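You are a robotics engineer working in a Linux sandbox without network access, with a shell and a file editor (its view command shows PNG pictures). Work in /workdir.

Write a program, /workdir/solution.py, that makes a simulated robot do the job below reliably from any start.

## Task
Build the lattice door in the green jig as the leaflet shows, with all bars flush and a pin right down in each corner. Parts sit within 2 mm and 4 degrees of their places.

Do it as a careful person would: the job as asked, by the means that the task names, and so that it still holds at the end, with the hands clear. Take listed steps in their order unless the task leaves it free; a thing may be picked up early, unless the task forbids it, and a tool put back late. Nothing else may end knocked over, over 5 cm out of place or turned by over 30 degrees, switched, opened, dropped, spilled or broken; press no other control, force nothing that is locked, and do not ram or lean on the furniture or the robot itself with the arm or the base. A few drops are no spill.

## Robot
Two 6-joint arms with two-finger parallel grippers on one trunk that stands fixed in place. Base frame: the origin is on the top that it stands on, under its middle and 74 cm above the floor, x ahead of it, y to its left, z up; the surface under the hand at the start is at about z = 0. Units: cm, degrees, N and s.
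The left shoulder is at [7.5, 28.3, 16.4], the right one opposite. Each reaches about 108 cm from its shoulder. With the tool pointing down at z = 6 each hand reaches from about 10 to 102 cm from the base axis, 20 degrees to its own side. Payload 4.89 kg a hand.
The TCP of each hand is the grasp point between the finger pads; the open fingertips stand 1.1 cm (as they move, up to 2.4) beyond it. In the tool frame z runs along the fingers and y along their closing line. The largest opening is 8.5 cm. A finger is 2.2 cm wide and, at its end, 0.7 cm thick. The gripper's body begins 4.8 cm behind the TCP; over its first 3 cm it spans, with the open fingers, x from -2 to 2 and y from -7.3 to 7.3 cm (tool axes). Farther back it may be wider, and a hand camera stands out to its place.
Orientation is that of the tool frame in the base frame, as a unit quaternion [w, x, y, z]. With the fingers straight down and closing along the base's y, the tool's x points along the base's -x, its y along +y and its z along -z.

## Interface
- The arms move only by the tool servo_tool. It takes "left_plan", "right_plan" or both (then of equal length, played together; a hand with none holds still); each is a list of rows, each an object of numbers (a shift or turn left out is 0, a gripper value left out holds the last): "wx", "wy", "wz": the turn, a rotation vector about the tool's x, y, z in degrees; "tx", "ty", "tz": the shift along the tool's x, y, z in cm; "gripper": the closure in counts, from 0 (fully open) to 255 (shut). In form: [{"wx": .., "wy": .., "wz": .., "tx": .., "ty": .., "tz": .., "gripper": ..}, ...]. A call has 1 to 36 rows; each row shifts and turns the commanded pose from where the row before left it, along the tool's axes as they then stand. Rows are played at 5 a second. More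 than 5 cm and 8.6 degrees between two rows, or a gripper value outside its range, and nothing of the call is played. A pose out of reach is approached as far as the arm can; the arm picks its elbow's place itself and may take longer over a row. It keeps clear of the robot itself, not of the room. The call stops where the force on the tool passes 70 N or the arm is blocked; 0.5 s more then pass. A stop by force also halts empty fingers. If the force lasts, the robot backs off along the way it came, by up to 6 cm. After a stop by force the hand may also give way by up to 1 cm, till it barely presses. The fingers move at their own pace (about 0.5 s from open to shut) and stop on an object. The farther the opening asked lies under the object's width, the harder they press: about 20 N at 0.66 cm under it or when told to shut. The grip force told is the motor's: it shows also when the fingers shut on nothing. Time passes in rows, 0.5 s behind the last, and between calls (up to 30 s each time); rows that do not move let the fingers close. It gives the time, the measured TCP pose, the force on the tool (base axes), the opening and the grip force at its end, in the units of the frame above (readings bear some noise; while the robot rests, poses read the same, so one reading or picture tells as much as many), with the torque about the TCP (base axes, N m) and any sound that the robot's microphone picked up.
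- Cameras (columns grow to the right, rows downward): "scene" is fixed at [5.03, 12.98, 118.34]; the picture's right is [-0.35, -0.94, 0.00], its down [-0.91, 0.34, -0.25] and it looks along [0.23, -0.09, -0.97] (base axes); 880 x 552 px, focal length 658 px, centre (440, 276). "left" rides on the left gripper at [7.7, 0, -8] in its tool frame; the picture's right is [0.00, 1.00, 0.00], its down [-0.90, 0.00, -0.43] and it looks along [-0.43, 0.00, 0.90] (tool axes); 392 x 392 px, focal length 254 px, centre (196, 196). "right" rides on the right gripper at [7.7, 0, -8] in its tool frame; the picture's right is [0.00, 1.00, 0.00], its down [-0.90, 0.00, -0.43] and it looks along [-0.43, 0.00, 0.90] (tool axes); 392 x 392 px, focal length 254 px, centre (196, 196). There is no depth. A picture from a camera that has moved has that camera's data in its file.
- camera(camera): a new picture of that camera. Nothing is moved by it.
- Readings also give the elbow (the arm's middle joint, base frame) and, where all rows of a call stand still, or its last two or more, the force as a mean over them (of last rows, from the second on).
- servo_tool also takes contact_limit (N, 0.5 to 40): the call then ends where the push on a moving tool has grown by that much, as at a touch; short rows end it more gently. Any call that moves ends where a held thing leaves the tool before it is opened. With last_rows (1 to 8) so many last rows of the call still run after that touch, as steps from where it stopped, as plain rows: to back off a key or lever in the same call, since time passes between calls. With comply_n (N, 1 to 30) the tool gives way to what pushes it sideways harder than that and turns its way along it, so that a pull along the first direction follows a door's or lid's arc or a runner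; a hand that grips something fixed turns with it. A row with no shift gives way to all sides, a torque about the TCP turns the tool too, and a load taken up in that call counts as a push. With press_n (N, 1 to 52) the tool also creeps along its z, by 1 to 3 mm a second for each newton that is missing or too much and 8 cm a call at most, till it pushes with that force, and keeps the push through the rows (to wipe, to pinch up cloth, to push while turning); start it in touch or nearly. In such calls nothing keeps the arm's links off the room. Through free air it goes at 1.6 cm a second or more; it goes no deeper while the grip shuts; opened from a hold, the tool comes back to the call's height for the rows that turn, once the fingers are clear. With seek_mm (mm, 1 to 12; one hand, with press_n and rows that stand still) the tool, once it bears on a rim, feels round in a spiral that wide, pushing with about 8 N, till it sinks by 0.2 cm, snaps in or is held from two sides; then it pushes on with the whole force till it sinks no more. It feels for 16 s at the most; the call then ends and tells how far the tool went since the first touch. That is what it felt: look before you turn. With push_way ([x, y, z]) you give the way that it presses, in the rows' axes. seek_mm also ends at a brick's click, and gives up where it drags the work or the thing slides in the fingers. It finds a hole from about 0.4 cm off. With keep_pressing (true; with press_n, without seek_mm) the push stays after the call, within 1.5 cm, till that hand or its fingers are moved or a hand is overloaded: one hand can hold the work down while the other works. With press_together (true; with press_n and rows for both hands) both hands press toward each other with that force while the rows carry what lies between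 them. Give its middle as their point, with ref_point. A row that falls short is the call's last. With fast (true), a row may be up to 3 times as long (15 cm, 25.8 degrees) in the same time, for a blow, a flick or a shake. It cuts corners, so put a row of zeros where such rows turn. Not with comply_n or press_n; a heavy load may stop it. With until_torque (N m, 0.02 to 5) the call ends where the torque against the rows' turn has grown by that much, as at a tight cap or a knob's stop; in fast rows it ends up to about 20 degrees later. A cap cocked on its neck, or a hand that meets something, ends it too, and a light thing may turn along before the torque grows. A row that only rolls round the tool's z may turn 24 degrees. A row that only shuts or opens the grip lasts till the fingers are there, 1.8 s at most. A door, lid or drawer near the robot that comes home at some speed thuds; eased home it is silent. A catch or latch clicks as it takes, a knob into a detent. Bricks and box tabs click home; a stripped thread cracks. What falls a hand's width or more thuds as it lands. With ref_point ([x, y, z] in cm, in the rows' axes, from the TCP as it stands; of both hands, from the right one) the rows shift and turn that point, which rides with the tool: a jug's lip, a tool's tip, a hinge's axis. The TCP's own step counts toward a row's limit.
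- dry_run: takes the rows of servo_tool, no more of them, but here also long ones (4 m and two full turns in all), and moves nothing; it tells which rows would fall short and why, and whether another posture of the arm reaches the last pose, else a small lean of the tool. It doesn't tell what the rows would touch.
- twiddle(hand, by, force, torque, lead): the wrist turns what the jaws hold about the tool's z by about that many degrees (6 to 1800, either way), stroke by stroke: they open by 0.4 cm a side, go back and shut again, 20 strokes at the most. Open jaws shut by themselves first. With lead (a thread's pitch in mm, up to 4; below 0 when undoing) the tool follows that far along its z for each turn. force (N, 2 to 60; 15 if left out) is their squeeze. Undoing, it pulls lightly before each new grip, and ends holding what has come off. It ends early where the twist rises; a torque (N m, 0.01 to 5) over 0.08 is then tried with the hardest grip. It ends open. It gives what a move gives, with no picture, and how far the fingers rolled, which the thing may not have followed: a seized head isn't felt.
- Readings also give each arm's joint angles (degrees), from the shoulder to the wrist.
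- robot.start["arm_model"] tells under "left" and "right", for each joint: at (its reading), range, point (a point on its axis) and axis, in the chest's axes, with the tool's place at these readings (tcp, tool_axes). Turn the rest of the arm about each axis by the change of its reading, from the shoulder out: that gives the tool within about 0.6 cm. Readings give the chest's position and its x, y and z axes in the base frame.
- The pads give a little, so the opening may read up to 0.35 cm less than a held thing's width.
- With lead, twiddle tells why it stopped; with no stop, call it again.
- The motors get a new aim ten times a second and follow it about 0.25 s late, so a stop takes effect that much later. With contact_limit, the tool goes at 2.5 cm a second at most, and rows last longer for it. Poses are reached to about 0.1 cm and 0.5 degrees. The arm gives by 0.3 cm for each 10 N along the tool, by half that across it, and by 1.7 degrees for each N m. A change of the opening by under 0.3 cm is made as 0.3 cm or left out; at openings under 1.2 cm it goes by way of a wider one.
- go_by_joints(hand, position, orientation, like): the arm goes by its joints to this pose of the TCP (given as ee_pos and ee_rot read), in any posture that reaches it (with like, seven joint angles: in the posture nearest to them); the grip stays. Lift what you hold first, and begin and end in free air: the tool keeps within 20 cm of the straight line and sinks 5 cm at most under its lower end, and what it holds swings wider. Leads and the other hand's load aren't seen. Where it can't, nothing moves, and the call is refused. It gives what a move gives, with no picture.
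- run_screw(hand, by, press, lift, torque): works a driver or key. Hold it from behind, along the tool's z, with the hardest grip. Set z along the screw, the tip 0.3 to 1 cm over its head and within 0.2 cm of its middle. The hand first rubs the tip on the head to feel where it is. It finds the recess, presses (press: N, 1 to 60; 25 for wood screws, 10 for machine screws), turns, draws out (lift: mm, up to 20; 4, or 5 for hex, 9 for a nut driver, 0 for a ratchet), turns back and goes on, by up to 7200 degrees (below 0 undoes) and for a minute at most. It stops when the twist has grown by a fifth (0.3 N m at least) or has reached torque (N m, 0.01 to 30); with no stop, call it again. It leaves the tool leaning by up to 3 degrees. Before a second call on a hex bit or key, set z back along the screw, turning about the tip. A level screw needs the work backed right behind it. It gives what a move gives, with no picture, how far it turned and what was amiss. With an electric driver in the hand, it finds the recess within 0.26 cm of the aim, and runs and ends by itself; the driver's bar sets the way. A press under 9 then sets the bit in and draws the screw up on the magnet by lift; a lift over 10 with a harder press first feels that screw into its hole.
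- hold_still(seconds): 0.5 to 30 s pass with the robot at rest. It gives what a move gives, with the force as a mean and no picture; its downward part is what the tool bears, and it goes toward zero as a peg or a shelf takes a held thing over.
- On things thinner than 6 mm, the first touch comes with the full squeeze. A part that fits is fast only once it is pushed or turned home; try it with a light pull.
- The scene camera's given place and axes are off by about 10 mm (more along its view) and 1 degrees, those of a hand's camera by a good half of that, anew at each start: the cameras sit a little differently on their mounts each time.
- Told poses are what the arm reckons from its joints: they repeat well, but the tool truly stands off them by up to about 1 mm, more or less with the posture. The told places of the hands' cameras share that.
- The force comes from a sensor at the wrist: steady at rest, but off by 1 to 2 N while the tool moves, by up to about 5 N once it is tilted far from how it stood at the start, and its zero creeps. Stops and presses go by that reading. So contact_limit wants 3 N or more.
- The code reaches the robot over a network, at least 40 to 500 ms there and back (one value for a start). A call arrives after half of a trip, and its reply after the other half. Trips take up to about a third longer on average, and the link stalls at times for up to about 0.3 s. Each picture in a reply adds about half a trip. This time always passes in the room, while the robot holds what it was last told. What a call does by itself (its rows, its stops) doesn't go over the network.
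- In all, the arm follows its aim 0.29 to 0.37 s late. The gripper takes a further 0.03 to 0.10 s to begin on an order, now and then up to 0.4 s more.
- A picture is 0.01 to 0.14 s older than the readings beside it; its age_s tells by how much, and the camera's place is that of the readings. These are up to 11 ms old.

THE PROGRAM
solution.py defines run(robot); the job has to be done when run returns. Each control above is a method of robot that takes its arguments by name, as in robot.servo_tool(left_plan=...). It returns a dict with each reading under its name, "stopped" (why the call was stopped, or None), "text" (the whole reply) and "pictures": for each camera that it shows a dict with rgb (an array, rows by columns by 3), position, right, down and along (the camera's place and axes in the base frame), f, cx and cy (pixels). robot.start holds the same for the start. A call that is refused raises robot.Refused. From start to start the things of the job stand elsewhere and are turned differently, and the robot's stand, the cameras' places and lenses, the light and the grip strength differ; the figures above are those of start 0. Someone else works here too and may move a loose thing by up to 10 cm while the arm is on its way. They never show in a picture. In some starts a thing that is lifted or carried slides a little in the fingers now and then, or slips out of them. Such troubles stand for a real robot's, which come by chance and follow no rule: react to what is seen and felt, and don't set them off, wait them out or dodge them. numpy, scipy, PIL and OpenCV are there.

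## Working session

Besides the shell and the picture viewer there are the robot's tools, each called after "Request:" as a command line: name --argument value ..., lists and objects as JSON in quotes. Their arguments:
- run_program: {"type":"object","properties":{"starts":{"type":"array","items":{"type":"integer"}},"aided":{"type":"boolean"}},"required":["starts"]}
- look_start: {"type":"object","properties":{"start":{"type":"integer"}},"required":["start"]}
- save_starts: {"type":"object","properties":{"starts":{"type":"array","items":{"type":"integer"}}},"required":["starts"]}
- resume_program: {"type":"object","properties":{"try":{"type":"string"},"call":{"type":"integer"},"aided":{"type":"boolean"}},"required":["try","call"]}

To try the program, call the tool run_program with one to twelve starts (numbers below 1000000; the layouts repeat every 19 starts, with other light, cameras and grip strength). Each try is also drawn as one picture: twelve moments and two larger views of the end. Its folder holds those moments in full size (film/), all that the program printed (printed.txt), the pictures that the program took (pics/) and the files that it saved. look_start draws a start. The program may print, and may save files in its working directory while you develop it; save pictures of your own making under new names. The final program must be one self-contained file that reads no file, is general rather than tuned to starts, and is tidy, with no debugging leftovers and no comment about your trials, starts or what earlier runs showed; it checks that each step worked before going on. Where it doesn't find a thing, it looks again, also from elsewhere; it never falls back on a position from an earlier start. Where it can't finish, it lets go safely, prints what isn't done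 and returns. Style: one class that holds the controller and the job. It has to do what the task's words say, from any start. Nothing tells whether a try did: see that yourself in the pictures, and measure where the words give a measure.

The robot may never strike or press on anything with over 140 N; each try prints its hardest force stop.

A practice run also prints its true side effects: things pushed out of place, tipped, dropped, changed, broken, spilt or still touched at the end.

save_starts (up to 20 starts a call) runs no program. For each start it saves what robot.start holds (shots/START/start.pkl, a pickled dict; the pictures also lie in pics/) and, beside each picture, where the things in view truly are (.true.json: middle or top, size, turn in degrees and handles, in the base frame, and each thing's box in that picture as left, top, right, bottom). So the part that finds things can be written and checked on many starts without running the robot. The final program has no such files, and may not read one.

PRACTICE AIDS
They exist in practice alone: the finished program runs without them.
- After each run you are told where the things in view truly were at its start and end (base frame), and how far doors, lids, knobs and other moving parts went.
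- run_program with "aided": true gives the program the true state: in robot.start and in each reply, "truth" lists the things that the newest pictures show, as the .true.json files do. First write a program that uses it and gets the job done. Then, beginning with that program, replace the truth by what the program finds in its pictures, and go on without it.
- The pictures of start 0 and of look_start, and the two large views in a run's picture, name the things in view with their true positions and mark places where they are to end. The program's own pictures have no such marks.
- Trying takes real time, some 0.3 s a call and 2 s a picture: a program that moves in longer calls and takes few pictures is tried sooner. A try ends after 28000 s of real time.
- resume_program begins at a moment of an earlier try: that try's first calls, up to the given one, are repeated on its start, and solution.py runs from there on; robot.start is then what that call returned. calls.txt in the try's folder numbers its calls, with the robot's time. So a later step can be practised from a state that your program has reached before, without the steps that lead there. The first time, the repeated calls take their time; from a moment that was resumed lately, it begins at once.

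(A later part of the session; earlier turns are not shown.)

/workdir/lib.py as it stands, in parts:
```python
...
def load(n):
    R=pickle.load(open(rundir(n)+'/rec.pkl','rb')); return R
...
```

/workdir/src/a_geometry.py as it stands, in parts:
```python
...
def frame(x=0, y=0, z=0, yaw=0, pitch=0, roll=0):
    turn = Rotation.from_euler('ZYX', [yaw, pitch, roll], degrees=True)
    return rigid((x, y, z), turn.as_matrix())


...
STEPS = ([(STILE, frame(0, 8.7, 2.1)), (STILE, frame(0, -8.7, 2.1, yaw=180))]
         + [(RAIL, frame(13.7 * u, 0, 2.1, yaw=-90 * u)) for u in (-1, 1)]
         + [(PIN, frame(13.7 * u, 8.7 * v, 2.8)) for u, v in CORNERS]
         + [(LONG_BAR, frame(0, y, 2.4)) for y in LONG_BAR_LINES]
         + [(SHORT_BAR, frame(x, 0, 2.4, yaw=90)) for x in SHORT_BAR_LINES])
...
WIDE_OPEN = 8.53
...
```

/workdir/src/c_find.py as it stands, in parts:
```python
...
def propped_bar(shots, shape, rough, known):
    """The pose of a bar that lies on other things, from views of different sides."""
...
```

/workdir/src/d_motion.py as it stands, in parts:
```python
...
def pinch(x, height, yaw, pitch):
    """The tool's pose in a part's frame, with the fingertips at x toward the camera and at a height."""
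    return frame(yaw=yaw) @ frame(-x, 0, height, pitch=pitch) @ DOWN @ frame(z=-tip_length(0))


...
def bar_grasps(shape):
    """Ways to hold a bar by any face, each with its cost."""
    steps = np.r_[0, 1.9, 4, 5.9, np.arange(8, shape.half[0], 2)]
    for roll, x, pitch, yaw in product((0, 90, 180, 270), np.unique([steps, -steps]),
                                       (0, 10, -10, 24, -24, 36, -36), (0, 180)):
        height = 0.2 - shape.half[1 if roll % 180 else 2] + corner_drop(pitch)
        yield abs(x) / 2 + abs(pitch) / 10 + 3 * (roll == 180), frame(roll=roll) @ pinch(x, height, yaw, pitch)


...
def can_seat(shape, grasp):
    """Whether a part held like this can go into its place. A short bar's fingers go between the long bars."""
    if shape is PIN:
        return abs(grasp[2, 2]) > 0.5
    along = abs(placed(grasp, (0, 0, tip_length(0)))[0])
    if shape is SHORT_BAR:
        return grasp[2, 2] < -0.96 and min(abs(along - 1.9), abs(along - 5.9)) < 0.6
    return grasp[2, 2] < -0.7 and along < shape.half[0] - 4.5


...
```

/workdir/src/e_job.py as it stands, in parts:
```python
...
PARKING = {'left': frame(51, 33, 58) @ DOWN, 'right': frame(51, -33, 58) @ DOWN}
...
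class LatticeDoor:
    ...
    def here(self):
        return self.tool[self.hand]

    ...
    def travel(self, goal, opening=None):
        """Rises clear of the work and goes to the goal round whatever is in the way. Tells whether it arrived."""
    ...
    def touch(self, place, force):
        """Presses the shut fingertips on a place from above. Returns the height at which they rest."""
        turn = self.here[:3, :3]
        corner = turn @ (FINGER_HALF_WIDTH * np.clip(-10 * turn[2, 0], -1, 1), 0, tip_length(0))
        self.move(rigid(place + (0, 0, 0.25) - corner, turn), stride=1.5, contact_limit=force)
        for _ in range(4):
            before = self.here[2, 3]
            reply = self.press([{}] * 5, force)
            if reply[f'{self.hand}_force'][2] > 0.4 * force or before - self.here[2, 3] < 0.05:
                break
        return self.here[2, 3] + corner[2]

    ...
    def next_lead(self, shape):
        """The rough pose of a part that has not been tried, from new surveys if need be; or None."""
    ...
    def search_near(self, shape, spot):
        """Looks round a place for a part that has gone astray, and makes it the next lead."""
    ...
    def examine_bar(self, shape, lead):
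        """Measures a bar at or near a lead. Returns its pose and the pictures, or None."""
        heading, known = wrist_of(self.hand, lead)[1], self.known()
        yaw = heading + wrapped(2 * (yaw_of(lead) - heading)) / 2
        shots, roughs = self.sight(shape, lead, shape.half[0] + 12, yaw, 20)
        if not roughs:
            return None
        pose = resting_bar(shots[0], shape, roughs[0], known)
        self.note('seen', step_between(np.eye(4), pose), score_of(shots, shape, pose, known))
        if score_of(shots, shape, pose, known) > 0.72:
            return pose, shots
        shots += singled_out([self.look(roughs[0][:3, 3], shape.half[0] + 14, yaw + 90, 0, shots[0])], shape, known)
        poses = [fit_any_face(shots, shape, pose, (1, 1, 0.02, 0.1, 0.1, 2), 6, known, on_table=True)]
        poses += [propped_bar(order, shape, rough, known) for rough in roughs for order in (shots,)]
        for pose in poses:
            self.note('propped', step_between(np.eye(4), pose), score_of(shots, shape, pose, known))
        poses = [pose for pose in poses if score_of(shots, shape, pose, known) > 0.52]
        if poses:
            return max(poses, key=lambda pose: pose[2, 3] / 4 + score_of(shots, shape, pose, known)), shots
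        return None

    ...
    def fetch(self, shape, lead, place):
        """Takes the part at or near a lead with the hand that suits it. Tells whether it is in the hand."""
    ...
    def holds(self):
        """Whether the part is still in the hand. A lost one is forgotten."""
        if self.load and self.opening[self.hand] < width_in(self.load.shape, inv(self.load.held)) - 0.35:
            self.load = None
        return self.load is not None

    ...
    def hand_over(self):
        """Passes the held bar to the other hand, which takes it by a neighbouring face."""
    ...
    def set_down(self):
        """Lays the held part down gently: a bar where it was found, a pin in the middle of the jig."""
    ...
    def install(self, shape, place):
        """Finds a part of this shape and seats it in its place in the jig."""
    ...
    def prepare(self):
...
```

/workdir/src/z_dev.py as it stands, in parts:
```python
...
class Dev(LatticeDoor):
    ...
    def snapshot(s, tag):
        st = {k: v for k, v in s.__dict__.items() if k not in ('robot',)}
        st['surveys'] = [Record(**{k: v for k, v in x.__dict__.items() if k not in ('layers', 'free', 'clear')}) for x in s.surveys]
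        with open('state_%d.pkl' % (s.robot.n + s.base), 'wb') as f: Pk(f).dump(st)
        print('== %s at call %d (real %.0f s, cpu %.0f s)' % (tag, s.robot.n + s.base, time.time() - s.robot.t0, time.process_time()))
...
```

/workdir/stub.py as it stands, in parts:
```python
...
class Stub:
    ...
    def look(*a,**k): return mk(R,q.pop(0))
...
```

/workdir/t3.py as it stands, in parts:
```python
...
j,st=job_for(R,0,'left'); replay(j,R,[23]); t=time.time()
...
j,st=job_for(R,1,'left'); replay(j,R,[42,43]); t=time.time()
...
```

```bash
cd /workdir; cat src/e_job.py | tail -n +261; cat src/z_dev.py exp/plain.py build.sh; cat t3.py stub.py lib.py
```

```text
            if these.any():
                costs[these] += obstruction(tools[these], width + FINGER_PLAY, shots, self.known())
        for tool in failed:
            costs += 8 * (norm(tools[:, :3] - tool[:3], axis=(1, 2)) < 2.5)
        best = np.argsort(costs)[:30]
        costs[best] += np.min([awkwardness(self.hand, end @ grasps[best], 3, self.leaflet)
                               for end in equal_places(shape, place)], axis=0).clip(0, 12) * [
            can_seat(shape, grasp) for grasp in grasps[best]]
        for choice in sorted(best, key=costs.item)[:8]:
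            if costs[choice] < 40 and self.can_reach(standoff(tools[choice]), tools[choice]):
                self.note('grasp', costs[choice], step_between(DOWN, grasps[choice]))
                return grasps[choice]
        self.note('no grasp', np.sort(costs)[:4])
        return None

    def close_on(self, tool, width):
        """Goes in to a grasp and shuts the fingers. Tells whether they hold something of this width."""
        start = self.here
        if self.move(tool @ frame(z=-2.2), tool, stride=1.1, contact_limit=6):
            self.note('at grasp', step_between(tool, self.here))
            self.play([grip(0)])
            if abs(self.opening[self.hand] - width) < 0.3:
                return True
            self.play([grip(max(width, self.opening[self.hand]) + FINGER_PLAY)])
        self.move(start, stride=2)
        return False

    def pick(self, shape, pose, shots, grasp):
        """Takes the part, after a last look at it. Tells whether it is in the hand."""
        width, known = width_in(shape, grasp), self.known()
        if not self.travel(standoff(pose @ grasp), width + FINGER_PLAY):
            return False
        shot = self.shoot()
        spread = (0.1, 0.1, 0.03, 0.3, 0.3, 0.01) if shape is PIN else (0.2, 0.2, 0.02, 0.1, 0.1, 0.5)
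        new = fit([*shots, shot], shape, pose, spread, coarse_to_fine(shape, 0), known)
        self.note('late look', step_between(pose, new), score_of([shot], shape, new, known, unseen=1))
        pose = new
        if score_of([shot], shape, pose, known, unseen=1) < 0.35 or not self.close_on(pose @ grasp, width):
            return False
        error = step_between(pose @ grasp, self.here) * (1, 0, 1, 0, 1, 0)
        self.load = Record(shape=shape, held=inv(grasp @ pose_of(error)), source=pose)
        self.taken.append((shape, pose))
        if slack(self.hand, raised(self.here, 3)[None])[0] < 0:
            self.move(self.here @ frame(z=-4), stride=2)
        return True

    def fetch(self, shape, lead, place):
        """Takes the part at or near a lead with the hand that suits it. Tells whether it is in the hand."""
        hands = sorted(BASES, key=lambda hand: norm(lead[:2, 3] - BASES[hand]) + 30 * (hand != self.hand))
        failed = []
        while hands and len(failed) < 4:
            self.work_with(hands[0])
            seen = self.examine_pin(lead) if shape is PIN else self.examine_bar(shape, lead)
            if seen is None:
                return False
            lead, shots = seen
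            grasp = self.choose_grasp(shape, lead, shots, self.jig[self.hand] @ place, failed)
            if grasp is None:
                hands.pop(0)
            elif self.pick(shape, lead, shots, grasp):
                return True
            else:
                failed.append(lead @ grasp)
        return False

    # ------------------------------------------------------------ holding a part

    def holds(self):
        """Whether the part is still in the hand. A lost one is forgotten."""
        if self.load and self.opening[self.hand] < width_in(self.load.shape, inv(self.load.held)) - 0.35:
            self.load = None
        return self.load is not None

    def measure_load(self):
        """Measures how the part sits in the fingers, where it may have slid."""
        shot, shape = self.shoot(), self.load.shape
        guess = shot.tool @ self.load.held
        if shape is PIN:
            self.note('pin in hand', step_between(np.eye(4), guess))
            return
        firm = fit([shot], shape, guess, (0.3, 0.1, 0.01, 0.1, 0.05, 0.5), coarse_to_fine(shape, 6))
        loose = fit([shot], shape, guess, (0.5, 0.1, 0.5, 0.1, 3, 0.5), coarse_to_fine(shape, 24))
        merits = [merit_of([shot], shape, pose) for pose in (firm, loose)]
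        pose = loose if merits[1] > merits[0] + 8 else firm
        turned = fit_any_face([shot], shape, pose, (0.1, 0.1, 0.05, 0.1, 0.1, 0.2), 0)
        self.note('in hand', step_between(guess, firm), step_between(guess, loose), np.round(merits, 1),
                  round(score_of([shot], shape, pose, unseen=1), 2), step_between(pose, turned)[3:].round(),
                  round(merit_of([shot], shape, turned), 1))
        if merit_of([shot], shape, turned) > max(merits) + 8 and abs(
                width_in(shape, inv(turned) @ shot.tool) - self.opening[self.hand]) < 0.35:
            pose = turned
        self.load.held = inv(shot.tool) @ pose

    def carry(self, ends):
        """Brings the held part over the handiest of these poses. Returns that one, or None if the part is lost."""
        shape, held = self.load.shape, self.load.held
        tools = ends @ inv(held)
        costs = awkwardness(self.hand, tools, self.opening[self.hand], self.leaflet)
        costs += np.abs(twist_of(self.hand, tools) - twist_of(self.hand, self.here)) / 100
        end, tool = ends[np.argmin(costs)], tools[np.argmin(costs)]
        arrived = self.travel(raised(tool, TRAVEL_HEIGHT - lowest(tool[None], self.balls())[0]))
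        if self.holds() and not arrived:
            raise RuntimeError(f'the {shape.name} could not be carried to its place')
        return end if self.holds() else None

    def hand_over(self):
        """Passes the held bar to the other hand, which takes it by a neighbouring face."""
        giver, taker, load = self.hand, OTHER[self.hand], self.load
        grasps, costs, widths = grasps_of(load.shape)
        own = inv(load.held)
        square = np.abs(grasps[:, 1:3, 2] @ unit(own[1:3, 2])) < 0.3
        apart = np.abs(grasps[:, 0, 3] - own[0, 3]) - 2.4 * abs(own[0, 2]) > 4.5
        choices = np.flatnonzero(square & apart & (np.abs(grasps[:, 0, 2]) < 0.1))
        poses = np.array([meeting_pose(giver, own, grasp) for grasp in grasps[choices]])
        costs = (costs[choices] + awkwardness(giver, poses @ own, 3, self.leaflet)
                 + awkwardness(taker, poses @ grasps[choices], 3, self.leaflet))
        grasp, width = grasps[choices][costs.argmin()], widths[choices][costs.argmin()]
        self.note('hand over', costs.min(), step_between(DOWN, own), step_between(DOWN, grasp))
        self.travel(poses[costs.argmin()] @ own)
        if not self.holds():
            return
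        self.measure_load()
        pose = self.here @ load.held
        self.hand, self.load = taker, None
        passed = self.travel(standoff(pose @ grasp, 5), width + 2) and self.close_on(pose @ grasp, width)
        if passed:
            load.held, self.hand = inv(self.here) @ pose, giver
            self.play([grip(self.opening[giver] + 2)])
            self.move(self.here @ frame(z=-6), stride=2)
        self.work_with(taker if passed else giver)
        self.load = load

    def let_go(self):
        """Opens the fingers, draws them off the part and shuts them over it."""
        load, self.load = self.load, None
        top = placed(self.here @ load.held, corners_of(np.outer(load.shape.half, (-1, 1))))[:, 2].max()
        rise = top + 0.6 - lowest(self.here[None], hand_balls(0)[:4])[0]
        self.play([grip(self.opening[self.hand] + FINGER_PLAY), *self.rows_through([raised(self.here, rise)], 1.2)])

    def set_down(self):
        """Lays the held part down gently: a bar where it was found, a pin in the middle of the jig."""
        shape, source = self.load.shape, self.load.source
        if shape is PIN:
            ends = [frame(0, 0, 1.6, yaw, 90, 0) @ frame(yaw=spin)
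                    for yaw in range(0, 360, 30) for spin in (0, 180)]
            ends = self.jig[self.hand] @ np.r_[ends, equal_places(PIN, frame(z=2.8))]
        else:
            ends = np.array([frame(*source[:2, 3], shape.half[1 if roll % 180 else 2], yaw_of(source) + turn, roll=roll)
                             for roll, turn in product((0, 90, 180, 270), (0, 180))])
        end = self.carry(ends)
        if end is not None:
            self.move(raised(end, -0.1) @ inv(self.load.held), stride=0.4, contact_limit=4)
            self.let_go()

    # ------------------------------------------------------------ seating a part

    def insert(self, end):
        """Lowers the held part into its place, feeling round where it catches. Returns how far it stays short."""
        shape, held = self.load.shape, self.load.held
        goal = end @ inv(held)
        spare = max(0, FRAME_TOP + 0.15 - lowest(goal[None], hand_balls(0))[0]) if shape is PIN else 0
        entry = FRAME_TOP - (end[2, 3] - shape.half[2])
        heights = np.r_[np.linspace(self.here[2, 3] - goal[2, 3], entry + 0.4, 3), np.linspace(entry, spare - 0.1, 6)]
        self.play(rows_for(self.here, [raised(goal, height) for height in heights]), contact_limit=7)
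        self.note('down', step_between(end, self.here @ held), spare)
        for radius in (0.12, 0.2, 0.3):
            short = self.here[2, 3] - goal[2, 3]
            if not spare + (0.5 if shape is PIN else 0.12) < short < entry + 0.6 or not self.holds():
                break
            if shape is PIN:
                self.play([{}] * 4, press_n=10, seek_mm=3 + 10 * radius, push_way=(-self.here[2, :3]).tolist())
            else:
                self.press(rows_for(goal, [end @ offset @ inv(held) for offset in wiggle(radius, 2 * radius, 2)]), 7)
            self.note('wiggled', step_between(end, self.here @ held))
        return self.here[2, 3] - goal[2, 3] - spare

    def is_seated(self, shape, place):
        """Presses on the part, and tells whether its top is as low as it has to be."""
        top = placed(place, (0, 0, shape.half[2]))
        self.play([grip(0)])
        height = self.touch(top, 10) - self.table[self.hand] - top[2]
        self.note('top', height)
        return abs(height) < 0.14

    def seat(self, shape, place):
        """Puts the held part into its place. Returns the spots to search if it did not get there."""
        for _ in range(5):
            target = self.jig[self.hand] @ place
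            if not can_seat(shape, inv(self.load.held)):
                if shape is PIN:
                    break
                self.hand_over()
            elif (end := self.carry(equal_places(shape, target))) is not None:
                self.measure_load()
                if can_seat(shape, inv(self.load.held)) and self.insert(end) < 0.7 and self.holds():
                    self.let_go()
                    return [] if self.is_seated(shape, target) else [target[:3, 3]]
            if not self.holds():
                return [self.here[:3, 3]]
        self.set_down()
        return [self.here[:3, 3], target[:3, 3]]

    def install(self, shape, place):
        """Finds a part of this shape and seats it in its place in the jig."""
        self.fresh_surveys = 0
        for _ in range(14):
            lead = self.next_lead(shape)
            if lead is None:
                break
            if self.fetch(shape, lead, place):
                spots = self.seat(shape, place)
                if not spots:
                    self.built.append((shape, place))
                    return
                for spot in spots:
                    self.search_near(shape, spot)
        raise RuntimeError(f'no {shape.name} could be found and seated')

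    def prepare(self):
        plans = {f'{hand}_plan': rows_for(self.tool[hand], wound(np.linspace(
            unwound(hand, self.tool[hand]), unwound(hand, PARKING[hand]), 21)[1:])) for hand in BASES}
        self.take_in(self.robot.servo_tool(**plans))
        for hand in ('right', 'left'):
            self.work_with(hand)
            self.calibrate()
            self.survey()


# ======== development harness
import pickle, json, os, time, traceback
np.set_printoptions(precision=3, suppress=True, linewidth=200)
SHAPES = {s.name: s for s in (JIG, STILE, RAIL, LONG_BAR, SHORT_BAR, PIN)}

class Pk(pickle.Pickler):
    def persistent_id(s, o):
        if isinstance(o, Record):
            for k, v in SHAPES.items():
                if o is v: return k
class Unpk(pickle.Unpickler):
    def persistent_load(s, k): return SHAPES[k]

class Spy:
    def __init__(s, robot):
        s.r = robot; s.start = robot.start; s.Refused = robot.Refused; s.n = 0; s.log = []; s.t0 = time.time()
    def __getattr__(s, name):
        def call(**k):
            s.n += 1
            try: r = getattr(s.r, name)(**k)
            except Exception as e:
                print('  #%d %s REFUSED %s' % (s.n, name, e)); raise
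            h = 'left' if 'left_plan' in k or k.get('hand') == 'left' or k.get('camera') == 'left' else 'right'
            ex = [a for a in r['text'].split('\n') if a and not a.startswith(('time_s', 'left_', 'right_', 'chest', 'left joints', 'right joints'))]
            opts = {a: b for a, b in k.items() if not a.endswith('_plan') and a != 'push_way'}
            if 'left_ee_pos' in r and name != 'dry_run':
                print('  #%d %s[%d] %s t=%.0f p=%s F=%s T=%s w=%s/%s %s %s' % (s.n, h[0], len(k.get(h + '_plan', [])), opts or '', r['time_s'], r[h + '_ee_pos'], r.get(h + '_mean force') or r[h + '_force'], r[h + '_ft_torque'], r[h + '_grip_width'], r[h + '_finger_force'], ('STOPPED ' + r['stopped'][:90]) if r['stopped'] else '', ' / '.join(a for a in ex if not a.startswith(('stopped in', 'stops so far')))[:200]))
            elif name == 'dry_run': print('  #%d dry %s' % (s.n, r['text'][:260].replace('\n', ' / ')))
            s.log.append((name, k, {a: b for a, b in r.items()}))
            return r
        return call

class Dev(LatticeDoor):
    shots = []; base = 0
    def shoot(s):
        hand = s.hand; shot = super().shoot(); shot.n = s.robot.n
        pic = s.robot.log[-1][2]['pictures'][hand]
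        s.shots.append(dict(n=shot.n, hand=hand, tool=shot.tool, camera=shot.camera, opening=shot.opening, f=shot.f, rgb=pic['rgb'], cast=s.cast[hand], truth=s.robot.log[-1][2].get('truth'), k=len(s.built), load=s.load and (s.load.shape.name, s.load.held)))
        shot.raw = pic['rgb']
        print('  #%d shot %d' % (shot.n, len(s.shots) - 1))
        return shot
    def snapshot(s, tag):
        st = {k: v for k, v in s.__dict__.items() if k not in ('robot',)}
        st['surveys'] = [Record(**{k: v for k, v in x.__dict__.items() if k not in ('layers', 'free', 'clear')}) for x in s.surveys]
        with open('state_%d.pkl' % (s.robot.n + s.base), 'wb') as f: Pk(f).dump(st)
        print('== %s at call %d (real %.0f s, cpu %.0f s)' % (tag, s.robot.n + s.base, time.time() - s.robot.t0, time.process_time()))
    def restore(s, path):
        s.__dict__.update(Unpk(open(path, 'rb')).load()); s.take_in(s.robot.start)
        s.base = int(path.split('_')[-1][:-4])
        for x in s.surveys: x.layers = colour_layers(x.raw.astype(np.float32), s.cast[x.hand]); x.free = x.clear = free_view(x, 3)

def run(robot):
    import sys, io
    out = sys.stdout; log = open('log.txt', 'w'); sys.stdout = log
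    spy = Spy(robot); job = Dev(spy)
    try:
        experiment(job)
    except Exception:
        print(traceback.format_exc())
    finally:
        pickle.dump(dict(shots=job.shots, built=[(a.name, b) for a, b in job.built], mount=job.mount, jig=job.jig, leaflet=job.leaflet), open('rec.pkl', 'wb'))
        print('real', time.time() - spy.t0, 'calls', spy.n)
        sys.stdout = out; log.close(); print('built', len(job.built), open('log.txt').read().strip().split('\n')[-3:])

def experiment(job):
    job.prepare()
    job.snapshot('prepared')
    for shape, place in STEPS:
        job.install(shape, place)
        job.snapshot('done ' + shape.name)
    job.travel(PARKING[job.hand], WIDE_OPEN)
    print('ALL DONE')
#!/bin/bash
cd /workdir
cat src/a_geometry.py src/b_vision.py src/c_find.py src/d_motion.py src/e_job.py > main.py
if [ "$1" = final ]; then cp main.py solution.py; else cat main.py src/z_dev.py ${1:-exp/plain.py} > solution.py; fi
python -m py_compile solution.py
exec(open('stub.py').read())
R=load((10,1))
j,st=job_for(R,0,'left'); replay(j,R,[23]); t=time.time()
pose,shots=j.examine_bar(STILE,frame(36.4,38.4,0.9,-4)); print(time.time()-t); t=time.time()
g=j.choose_grasp(STILE,pose,shots,j.jig['left']@STEPS[0][1],[]); print(time.time()-t)
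j,st=job_for(R,1,'left'); replay(j,R,[42,43]); t=time.time()
pose,shots=j.examine_bar(STILE,frame(25.8,14.6,0.9,132)); print(time.time()-t); t=time.time()
g=j.choose_grasp(STILE,pose,shots,j.jig['left']@STEPS[1][1],[]); print(time.time()-t)
j,st=job_for(R,0,'left'); print('drop view'); print(fl(find_parts(singled_out([mk(R,25)],STILE,j.known()),STILE,(31,25),24)))
R=load((10,0))
for idx,lead,k in (([37,38],(26.3,-24.8),4),([42,43],(24,-15.6),4),([51,52],(49.7,-8.3),4),([41,46],(43.7,-3.7),4)):
    j,st=job_for(R,k,'right'); replay(j,R,idx+idx[1:]); t=time.time()
    r=j.examine_pin(frame(*lead,1.6)); print(time.time()-t); t=time.time()
    if r: g=j.choose_grasp(PIN,*r,j.jig['right']@STEPS[k][1],[]); print(time.time()-t)
print('hand over')
for shape,place in (STEPS[0],STEPS[2],STEPS[8],STEPS[11]):
  for roll in (90,180,270):
    j,st=job_for(R,0,'left'); st.verbose=roll==90 and shape is SHORT_BAR
    pose=frame(35,35,shape.half[1 if roll%180 else 2],10,roll=roll); sh=mk(R,14)
    sh.layers['red']*=0; sh.layers['wood']*=0
    g=j.choose_grasp(shape,pose,[sh],j.jig['left']@place,[]); j.travel(pose@g); st.w['left']=j.opening['left']=width_in(shape,g)
    j.load=Record(shape=shape,held=inv(g),source=pose); j.measure_load=lambda:None
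    def close_on(tool,width): j.move(tool); st.w[j.hand]=j.opening[j.hand]=width; return True
    j.close_on=close_on
    while not can_seat(shape,inv(j.load.held)): j.hand_over()
j.set_down()
exec(open('lib.py').read())
class Stub:
    class Refused(Exception): pass
    def __init__(s):
        s.tool={h:PARKING[h].copy() for h in BASES}; s.w={h:8.53 for h in BASES}; s.block={h:0 for h in BASES}; s.start=s.reply(); s.verbose=True
    def reply(s):
        r={'stopped':None,'text':'ok'}
        for h in BASES:
            x,y,z,w=Rotation.from_matrix(s.tool[h][:3,:3]).as_quat()
            r[h+'_ee_pos']=s.tool[h][:3,3].tolist(); r[h+'_ee_rot']=[w,x,y,z]; r[h+'_grip_width']=s.w[h]; r[h+'_force']=[0,0,9]
        return r
    def servo_tool(s,**k):
        for h in BASES:
            rows=k.get(h+'_plan',[])
            assert len(rows)<=36
            for r in rows:
                v=np.array([r.get(n,0) for n in ('tx','ty','tz','wx','wy','wz')],float)
                assert norm(v[:3])<=5 and norm(v[3:])<=8.6,v
                s.tool[h]=s.tool[h]@pose_of(v)
                if 'gripper' in r: s.w[h]=max(8.53*(1-r['gripper']/255),s.block[h])
            if rows and s.verbose: print('  ',h,len(rows),unwound(h,s.tool[h]).round(1),round(s.w[h],2),{a:b for a,b in k.items() if 'plan' not in a})
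        return s.reply()
    def dry_run(s,**k): return {'text':'ok'}
def job_for(R,k,hand):
    st=Stub(); j=LatticeDoor(st); j.jig=R['jig']; j.mount=R['mount']; j.leaflet=R['leaflet']; j.table={'left':0,'right':0}; j.built=list(STEPS[:k]); j.hand=hand
    return j,st
def replay(j,R,idx):
    q=list(idx)
    def look(*a,**k): return mk(R,q.pop(0))
    j.look=look; j.shoot=lambda:look()
import pickle,time,glob,sys
exec(open('/workdir/main.py').read().replace('def run(robot)','def run_(robot)'))
from montage import montage
np.set_printoptions(precision=3,suppress=True,linewidth=190)
def rundir(n): return glob.glob('/workdir/runs/%03d_*'%n)[0] if isinstance(n,int) else '/workdir/runs/%03d_start%d'%n
def load(n):
    R=pickle.load(open(rundir(n)+'/rec.pkl','rb')); return R
def mk(R,i,calibrated=True,margin=3):
    s=R['shots'][i]; rgb=s['rgb'].astype(np.float32)
    sh=Record(tool=s['tool'],camera=s['tool']@(R['mount'][s['hand']] if calibrated else CAMERA_MOUNT),f=s['f'],centre=np.array([195.5,195.5]),opening=s['opening'],layers=colour_layers(rgb,s['cast']),rgb=s['rgb'],hand=s['hand'])
    sh.free=sh.clear=free_view(sh,margin); return sh
def show(R,idx,cols=5,scale=0.7,out='view/m.png'):
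    montage([R['shots'][i]['rgb'][:,:,::-1].copy() for i in idx],cols,out,scale,list(idx))
def overlay(sh,shape,pose,others=(),sc=2):
    im=cv2.resize(sh.rgb[:,:,::-1],None,fx=sc,fy=sc,interpolation=cv2.INTER_CUBIC)
    _,_,px,n=visible_edges(sh,shape,pose,False,others); off,con=nearest_edges(sh.layers['rgb'],px,n,1.5); a=ramp(con,5,12)*ramp(-np.abs(off),-1.2,-0.6)
    for p,g in zip(px,a): cv2.circle(im,tuple(((p+.5)*sc-.5).round().astype(int).tolist()),1,(0,255,0) if g>.5 else (255,0,255),-1)
    return im
def six(p): return step_between(np.eye(4),p)
def known_of(R,hand,k): return [(JIG,R['jig'][hand])]+[(s,R['jig'][hand]@p) for s,p in STEPS[:k]]
def fl(found): return [(round(float(a),2),*p[:2,3].round(1).tolist(),int(round(yaw_of(p)))) for a,p in found]
```

```bash
cd /workdir; python - <<'E'
import re
p='src/d_motion.py'; s=open(p).read()
s=s.replace('''    """Ways to hold a bar by any face, each with its cost."""
''','''    """Ways to hold a bar by any face, each with its cost. Unless the face is its top, room is left for a second hand."""
''')
s=s.replace('''        yield abs(x) / 2 + abs(pitch) / 10 + 3 * (roll == 180), frame(roll=roll) @ pinch(x, height, yaw, pitch)''',
'''        cost = abs(abs(x) - 4 * (roll != 0)) / 2 + abs(pitch) / 10 + 3 * (roll == 180)
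        yield cost, frame(roll=roll) @ pinch(x, height, yaw, pitch)''')
s=s.replace("along < shape.half[0] - 4.5","along < min(shape.half[0] - 5.3, 8.5)")
open(p,'w').write(s)
p='src/e_job.py'; s=open(p).read()
s=s.replace("poses += [propped_bar(order, shape, rough, known) for rough in roughs for order in (shots,)]","poses += [propped_bar(shots, shape, rough, known) for rough in roughs]")
open(p,'w').write(s)
s=open('t3.py').read()
s=s.replace("    while not can_seat(shape,inv(j.load.held)): j.hand_over()","    for _ in range(4):\n        if not can_seat(shape,inv(j.load.held)): j.hand_over()\n    print(shape.name,roll,can_seat(shape,inv(j.load.held)))")
open('t3.py','w').write(s)
E
./build.sh; timeout 300 python t3.py 2>&1 | sed -n '/^hand over/,$p' | cut -c1-170 | head -70
```

```text
hand over
    grasp 10.0522973219925 [-4.    1.28  0.   90.    0.   -0.  ]
    hand over 1.2072452616003106 [-4.    1.28  0.   90.    0.   -0.  ] [ 1.9   0.   -1.68  0.    0.    0.  ]
stile 90 True
    grasp 13.052297321992498 [  -4.     -0.      1.68 -180.     -0.      0.  ]
    hand over 10.267169641337704 [  -4.     -0.      1.68 -180.     -0.      0.  ] [ 4.    1.28 -0.   90.    0.   -0.  ]
    hand over 2.1687038157286453 [ 4.    1.28  0.   90.   -0.   -0.  ] [  -1.9    -0.     -1.68   -0.     -0.   -180.  ]
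stile 180 True
    grasp 10.0522973219925 [ -4.    -1.28   0.   -90.     0.     0.  ]
    hand over 2.1226928021013163 [ -4.    -1.28   0.   -90.     0.     0.  ] [   1.9     0.     -1.68   -0.     -0.   -180.  ]
stile 270 True
    grasp 10.0522973219925 [-4.    1.28  0.   90.    0.   -0.  ]
    hand over 1.2072452616003106 [-4.    1.28  0.   90.    0.   -0.  ] [ 1.9   0.   -1.68  0.    0.    0.  ]
rail 90 True
    grasp 13.052297321992498 [  -4.     -0.      1.68 -180.     -0.      0.  ]
    hand over 10.267169641337704 [  -4.     -0.      1.68 -180.     -0.      0.  ] [ 4.    1.28 -0.   90.    0.   -0.  ]
    hand over 2.1687038157286453 [ 4.    1.28  0.   90.   -0.   -0.  ] [  -1.9    -0.     -1.68   -0.     -0.   -180.  ]
rail 180 True
    grasp 10.0522973219925 [ -4.    -1.28   0.   -90.     0.     0.  ]
    hand over 2.1226928021013163 [ -4.    -1.28   0.   -90.     0.     0.  ] [   1.9     0.     -1.68   -0.     -0.   -180.  ]
rail 270 True
    grasp 10.0522973219925 [-4.    1.98  0.   90.    0.   -0.  ]
    hand over 1.1999455951599118 [-4.    1.98  0.   90.    0.   -0.  ] [ 1.9   0.   -1.98  0.    0.    0.  ]
long bar 90 True
    grasp 13.052297321992498 [  -4.     -0.      1.98 -180.     -0.      0.  ]
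    hand over 10.259270337241988 [  -4.     -0.      1.98 -180.     -0.      0.  ] [ 4.    1.98 -0.   90.    0.   -0.  ]
    hand over 2.1712272067208676 [ 4.    1.98  0.   90.   -0.   -0.  ] [  -1.9    -0.     -1.98   -0.     -0.   -180.  ]
long bar 180 True
    grasp 10.0522973219925 [ -4.    -1.98   0.   -90.     0.     0.  ]
    hand over 2.126272989072497 [ -4.    -1.98   0.   -90.     0.     0.  ] [   1.9     0.     -1.98   -0.     -0.   -180.  ]
long bar 270 True
    grasp 10.0522973219925 [-4.    1.98  0.   90.    0.   -0.  ]
   left 15 [38.9 35.7  2.6 10.  -0.  -0. ] 8.53 {}
    hand over 1.1999455951599118 [-4.    1.98  0.   90.    0.   -0.  ] [ 1.9   0.   -1.98  0.    0.    0.  ]
   left 12 [ 37.    1.4  10.4   0.  -45.   -0. ] 1.2 {}
   right 14 [31.1 -4.9 13.9 -0.  45.  -0. ] 3.21 {}
   right 2 [31.1 -1.4 10.4  0.  45.  -0. ] 3.21 {}
   left 1 [ 37.    1.4  10.4   0.  -45.   -0. ] 3.21 {}
   left 4 [ 37.    5.6  14.6   0.  -45.   -0. ] 3.21 {}
   left 14 [51. 33. 58. -0.  0. -0.] 8.53 {}
short bar 90 True
    grasp 13.052297321992498 [  -4.     -0.      1.98 -180.     -0.      0.  ]
    hand over 10.259270337241988 [  -4.     -0.      1.98 -180.     -0.      0.  ] [ 4.    1.98 -0.   90.    0.   -0.  ]
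    hand over 2.1712272067208676 [ 4.    1.98  0.   90.   -0.   -0.  ] [  -1.9    -0.     -1.98   -0.     -0.   -180.  ]
short bar 180 True
    grasp 10.0522973219925 [ -4.    -1.98   0.   -90.     0.     0.  ]
    hand over 2.126272989072497 [ -4.    -1.98   0.   -90.     0.     0.  ] [   1.9     0.     -1.98   -0.     -0.   -180.  ]
short bar 270 True
```

```bash
cd /workdir; ls runs; ls runs/010_start1 | head -20; grep -n "File \"" runs/*/printed.txt | head -3; python - <<'E'
import pickle,glob
for k in range(19):
    s=pickle.load(open(f'shots/{k}/start.pkl','rb')); print(k,s['left_ee_pos'],s['right_ee_pos'])
E
```

```text
002_start0
003_start0
004_start0
005_start0
005_start19
006_start0
007_start0
008_start0
009_start0
010_start0
010_start1
010_start2
010_start3
calls.txt
film
film.png
pics
printed.txt
rec.pkl
solution.py
state_154.pkl
state_176.pkl
state_190.pkl
state_206.pkl
state_242.pkl
state_265.pkl
state_362.pkl
state_409.pkl
state_451.pkl
state_54.pkl
state_78.pkl
runs/010_start1/printed.txt:650:  File "solution.py", line 1210, in run
runs/010_start1/printed.txt:653:  File "solution.py", line 1221, in experiment
runs/010_start1/printed.txt:656:  File "solution.py", line 1144, in install
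0 [52.18, 33.44, 33.94] [54.34, -13.93, 32.58]
1 [58.63, 34.01, 28.25] [66.37, -22.58, 26.49]
2 [58.98, 11.63, 30.42] [54.64, -28.15, 28.33]
3 [54.48, 13.47, 28.49] [58.58, -36.79, 26.96]
4 [38.51, -5.08, 31.59] [20.59, -92.72, 29.87]
5 [47.41, -2.58, 29.58] [20.71, -92.06, 30.04]
6 [55.52, 8.06, 33.99] [52.72, -40.45, 25.3]
7 [43.29, 43.68, 29.13] [46.75, -8.17, 34.74]
8 [60.49, 39.99, 27.13] [62.05, -25.45, 33.78]
9 [54.08, 26.76, 25.45] [52.38, -20.1, 28.67]
10 [59.51, 14.87, 28.28] [52.59, -37.76, 31.08]
11 [51.12, 23.09, 35.32] [59.59, -21.37, 26.26]
12 [51.16, 30.87, 31.81] [54.05, -15.19, 27.55]
13 [56.02, -2.77, 30.24] [20.7, -91.68, 27.6]
14 [56.07, -2.37, 30.92] [24.2, -91.89, 34.51]
15 [61.07, 20.09, 24.75] [47.67, -29.4, 34.95]
16 [53.18, 17.93, 25.36] [56.49, -33.21, 31.74]
17 [55.37, 9.02, 34.97] [60.16, -40.61, 25.12]
18 [55.85, 5.6, 35.22] [54.42, -51.97, 27.78]
```

```bash
cd /workdir; cat > exp/mix.py <<'E'

def experiment(job):
    special = min(norm(np.array(job.robot.start['left_ee_pos']) - p) for p in ([52.18, 33.44, 33.94], [54.08, 26.76, 25.45])) < 0.3
    job.prepare()
    job.snapshot('prepared')
    for n, (shape, place) in enumerate(STEPS):
        if special and n in (0, 2, 8, 11):
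            print('== EXPERIMENT roll', shape.name)
            if job.fetch(shape, job.next_lead(shape), place):
                job.hand_over()
                job.snapshot('handed')
                if job.holds():
                    job.set_down()
                job.search_near(shape, job.here[:3, 3])
        job.install(shape, place)
        job.snapshot('done ' + shape.name)
    job.look(job.jig[job.hand][:3, 3], 30, 0, 10)
    job.travel(PARKING[job.hand], WIDE_OPEN)
    print('ALL DONE')
E
./build.sh exp/mix.py
```

```text
(no output)
```

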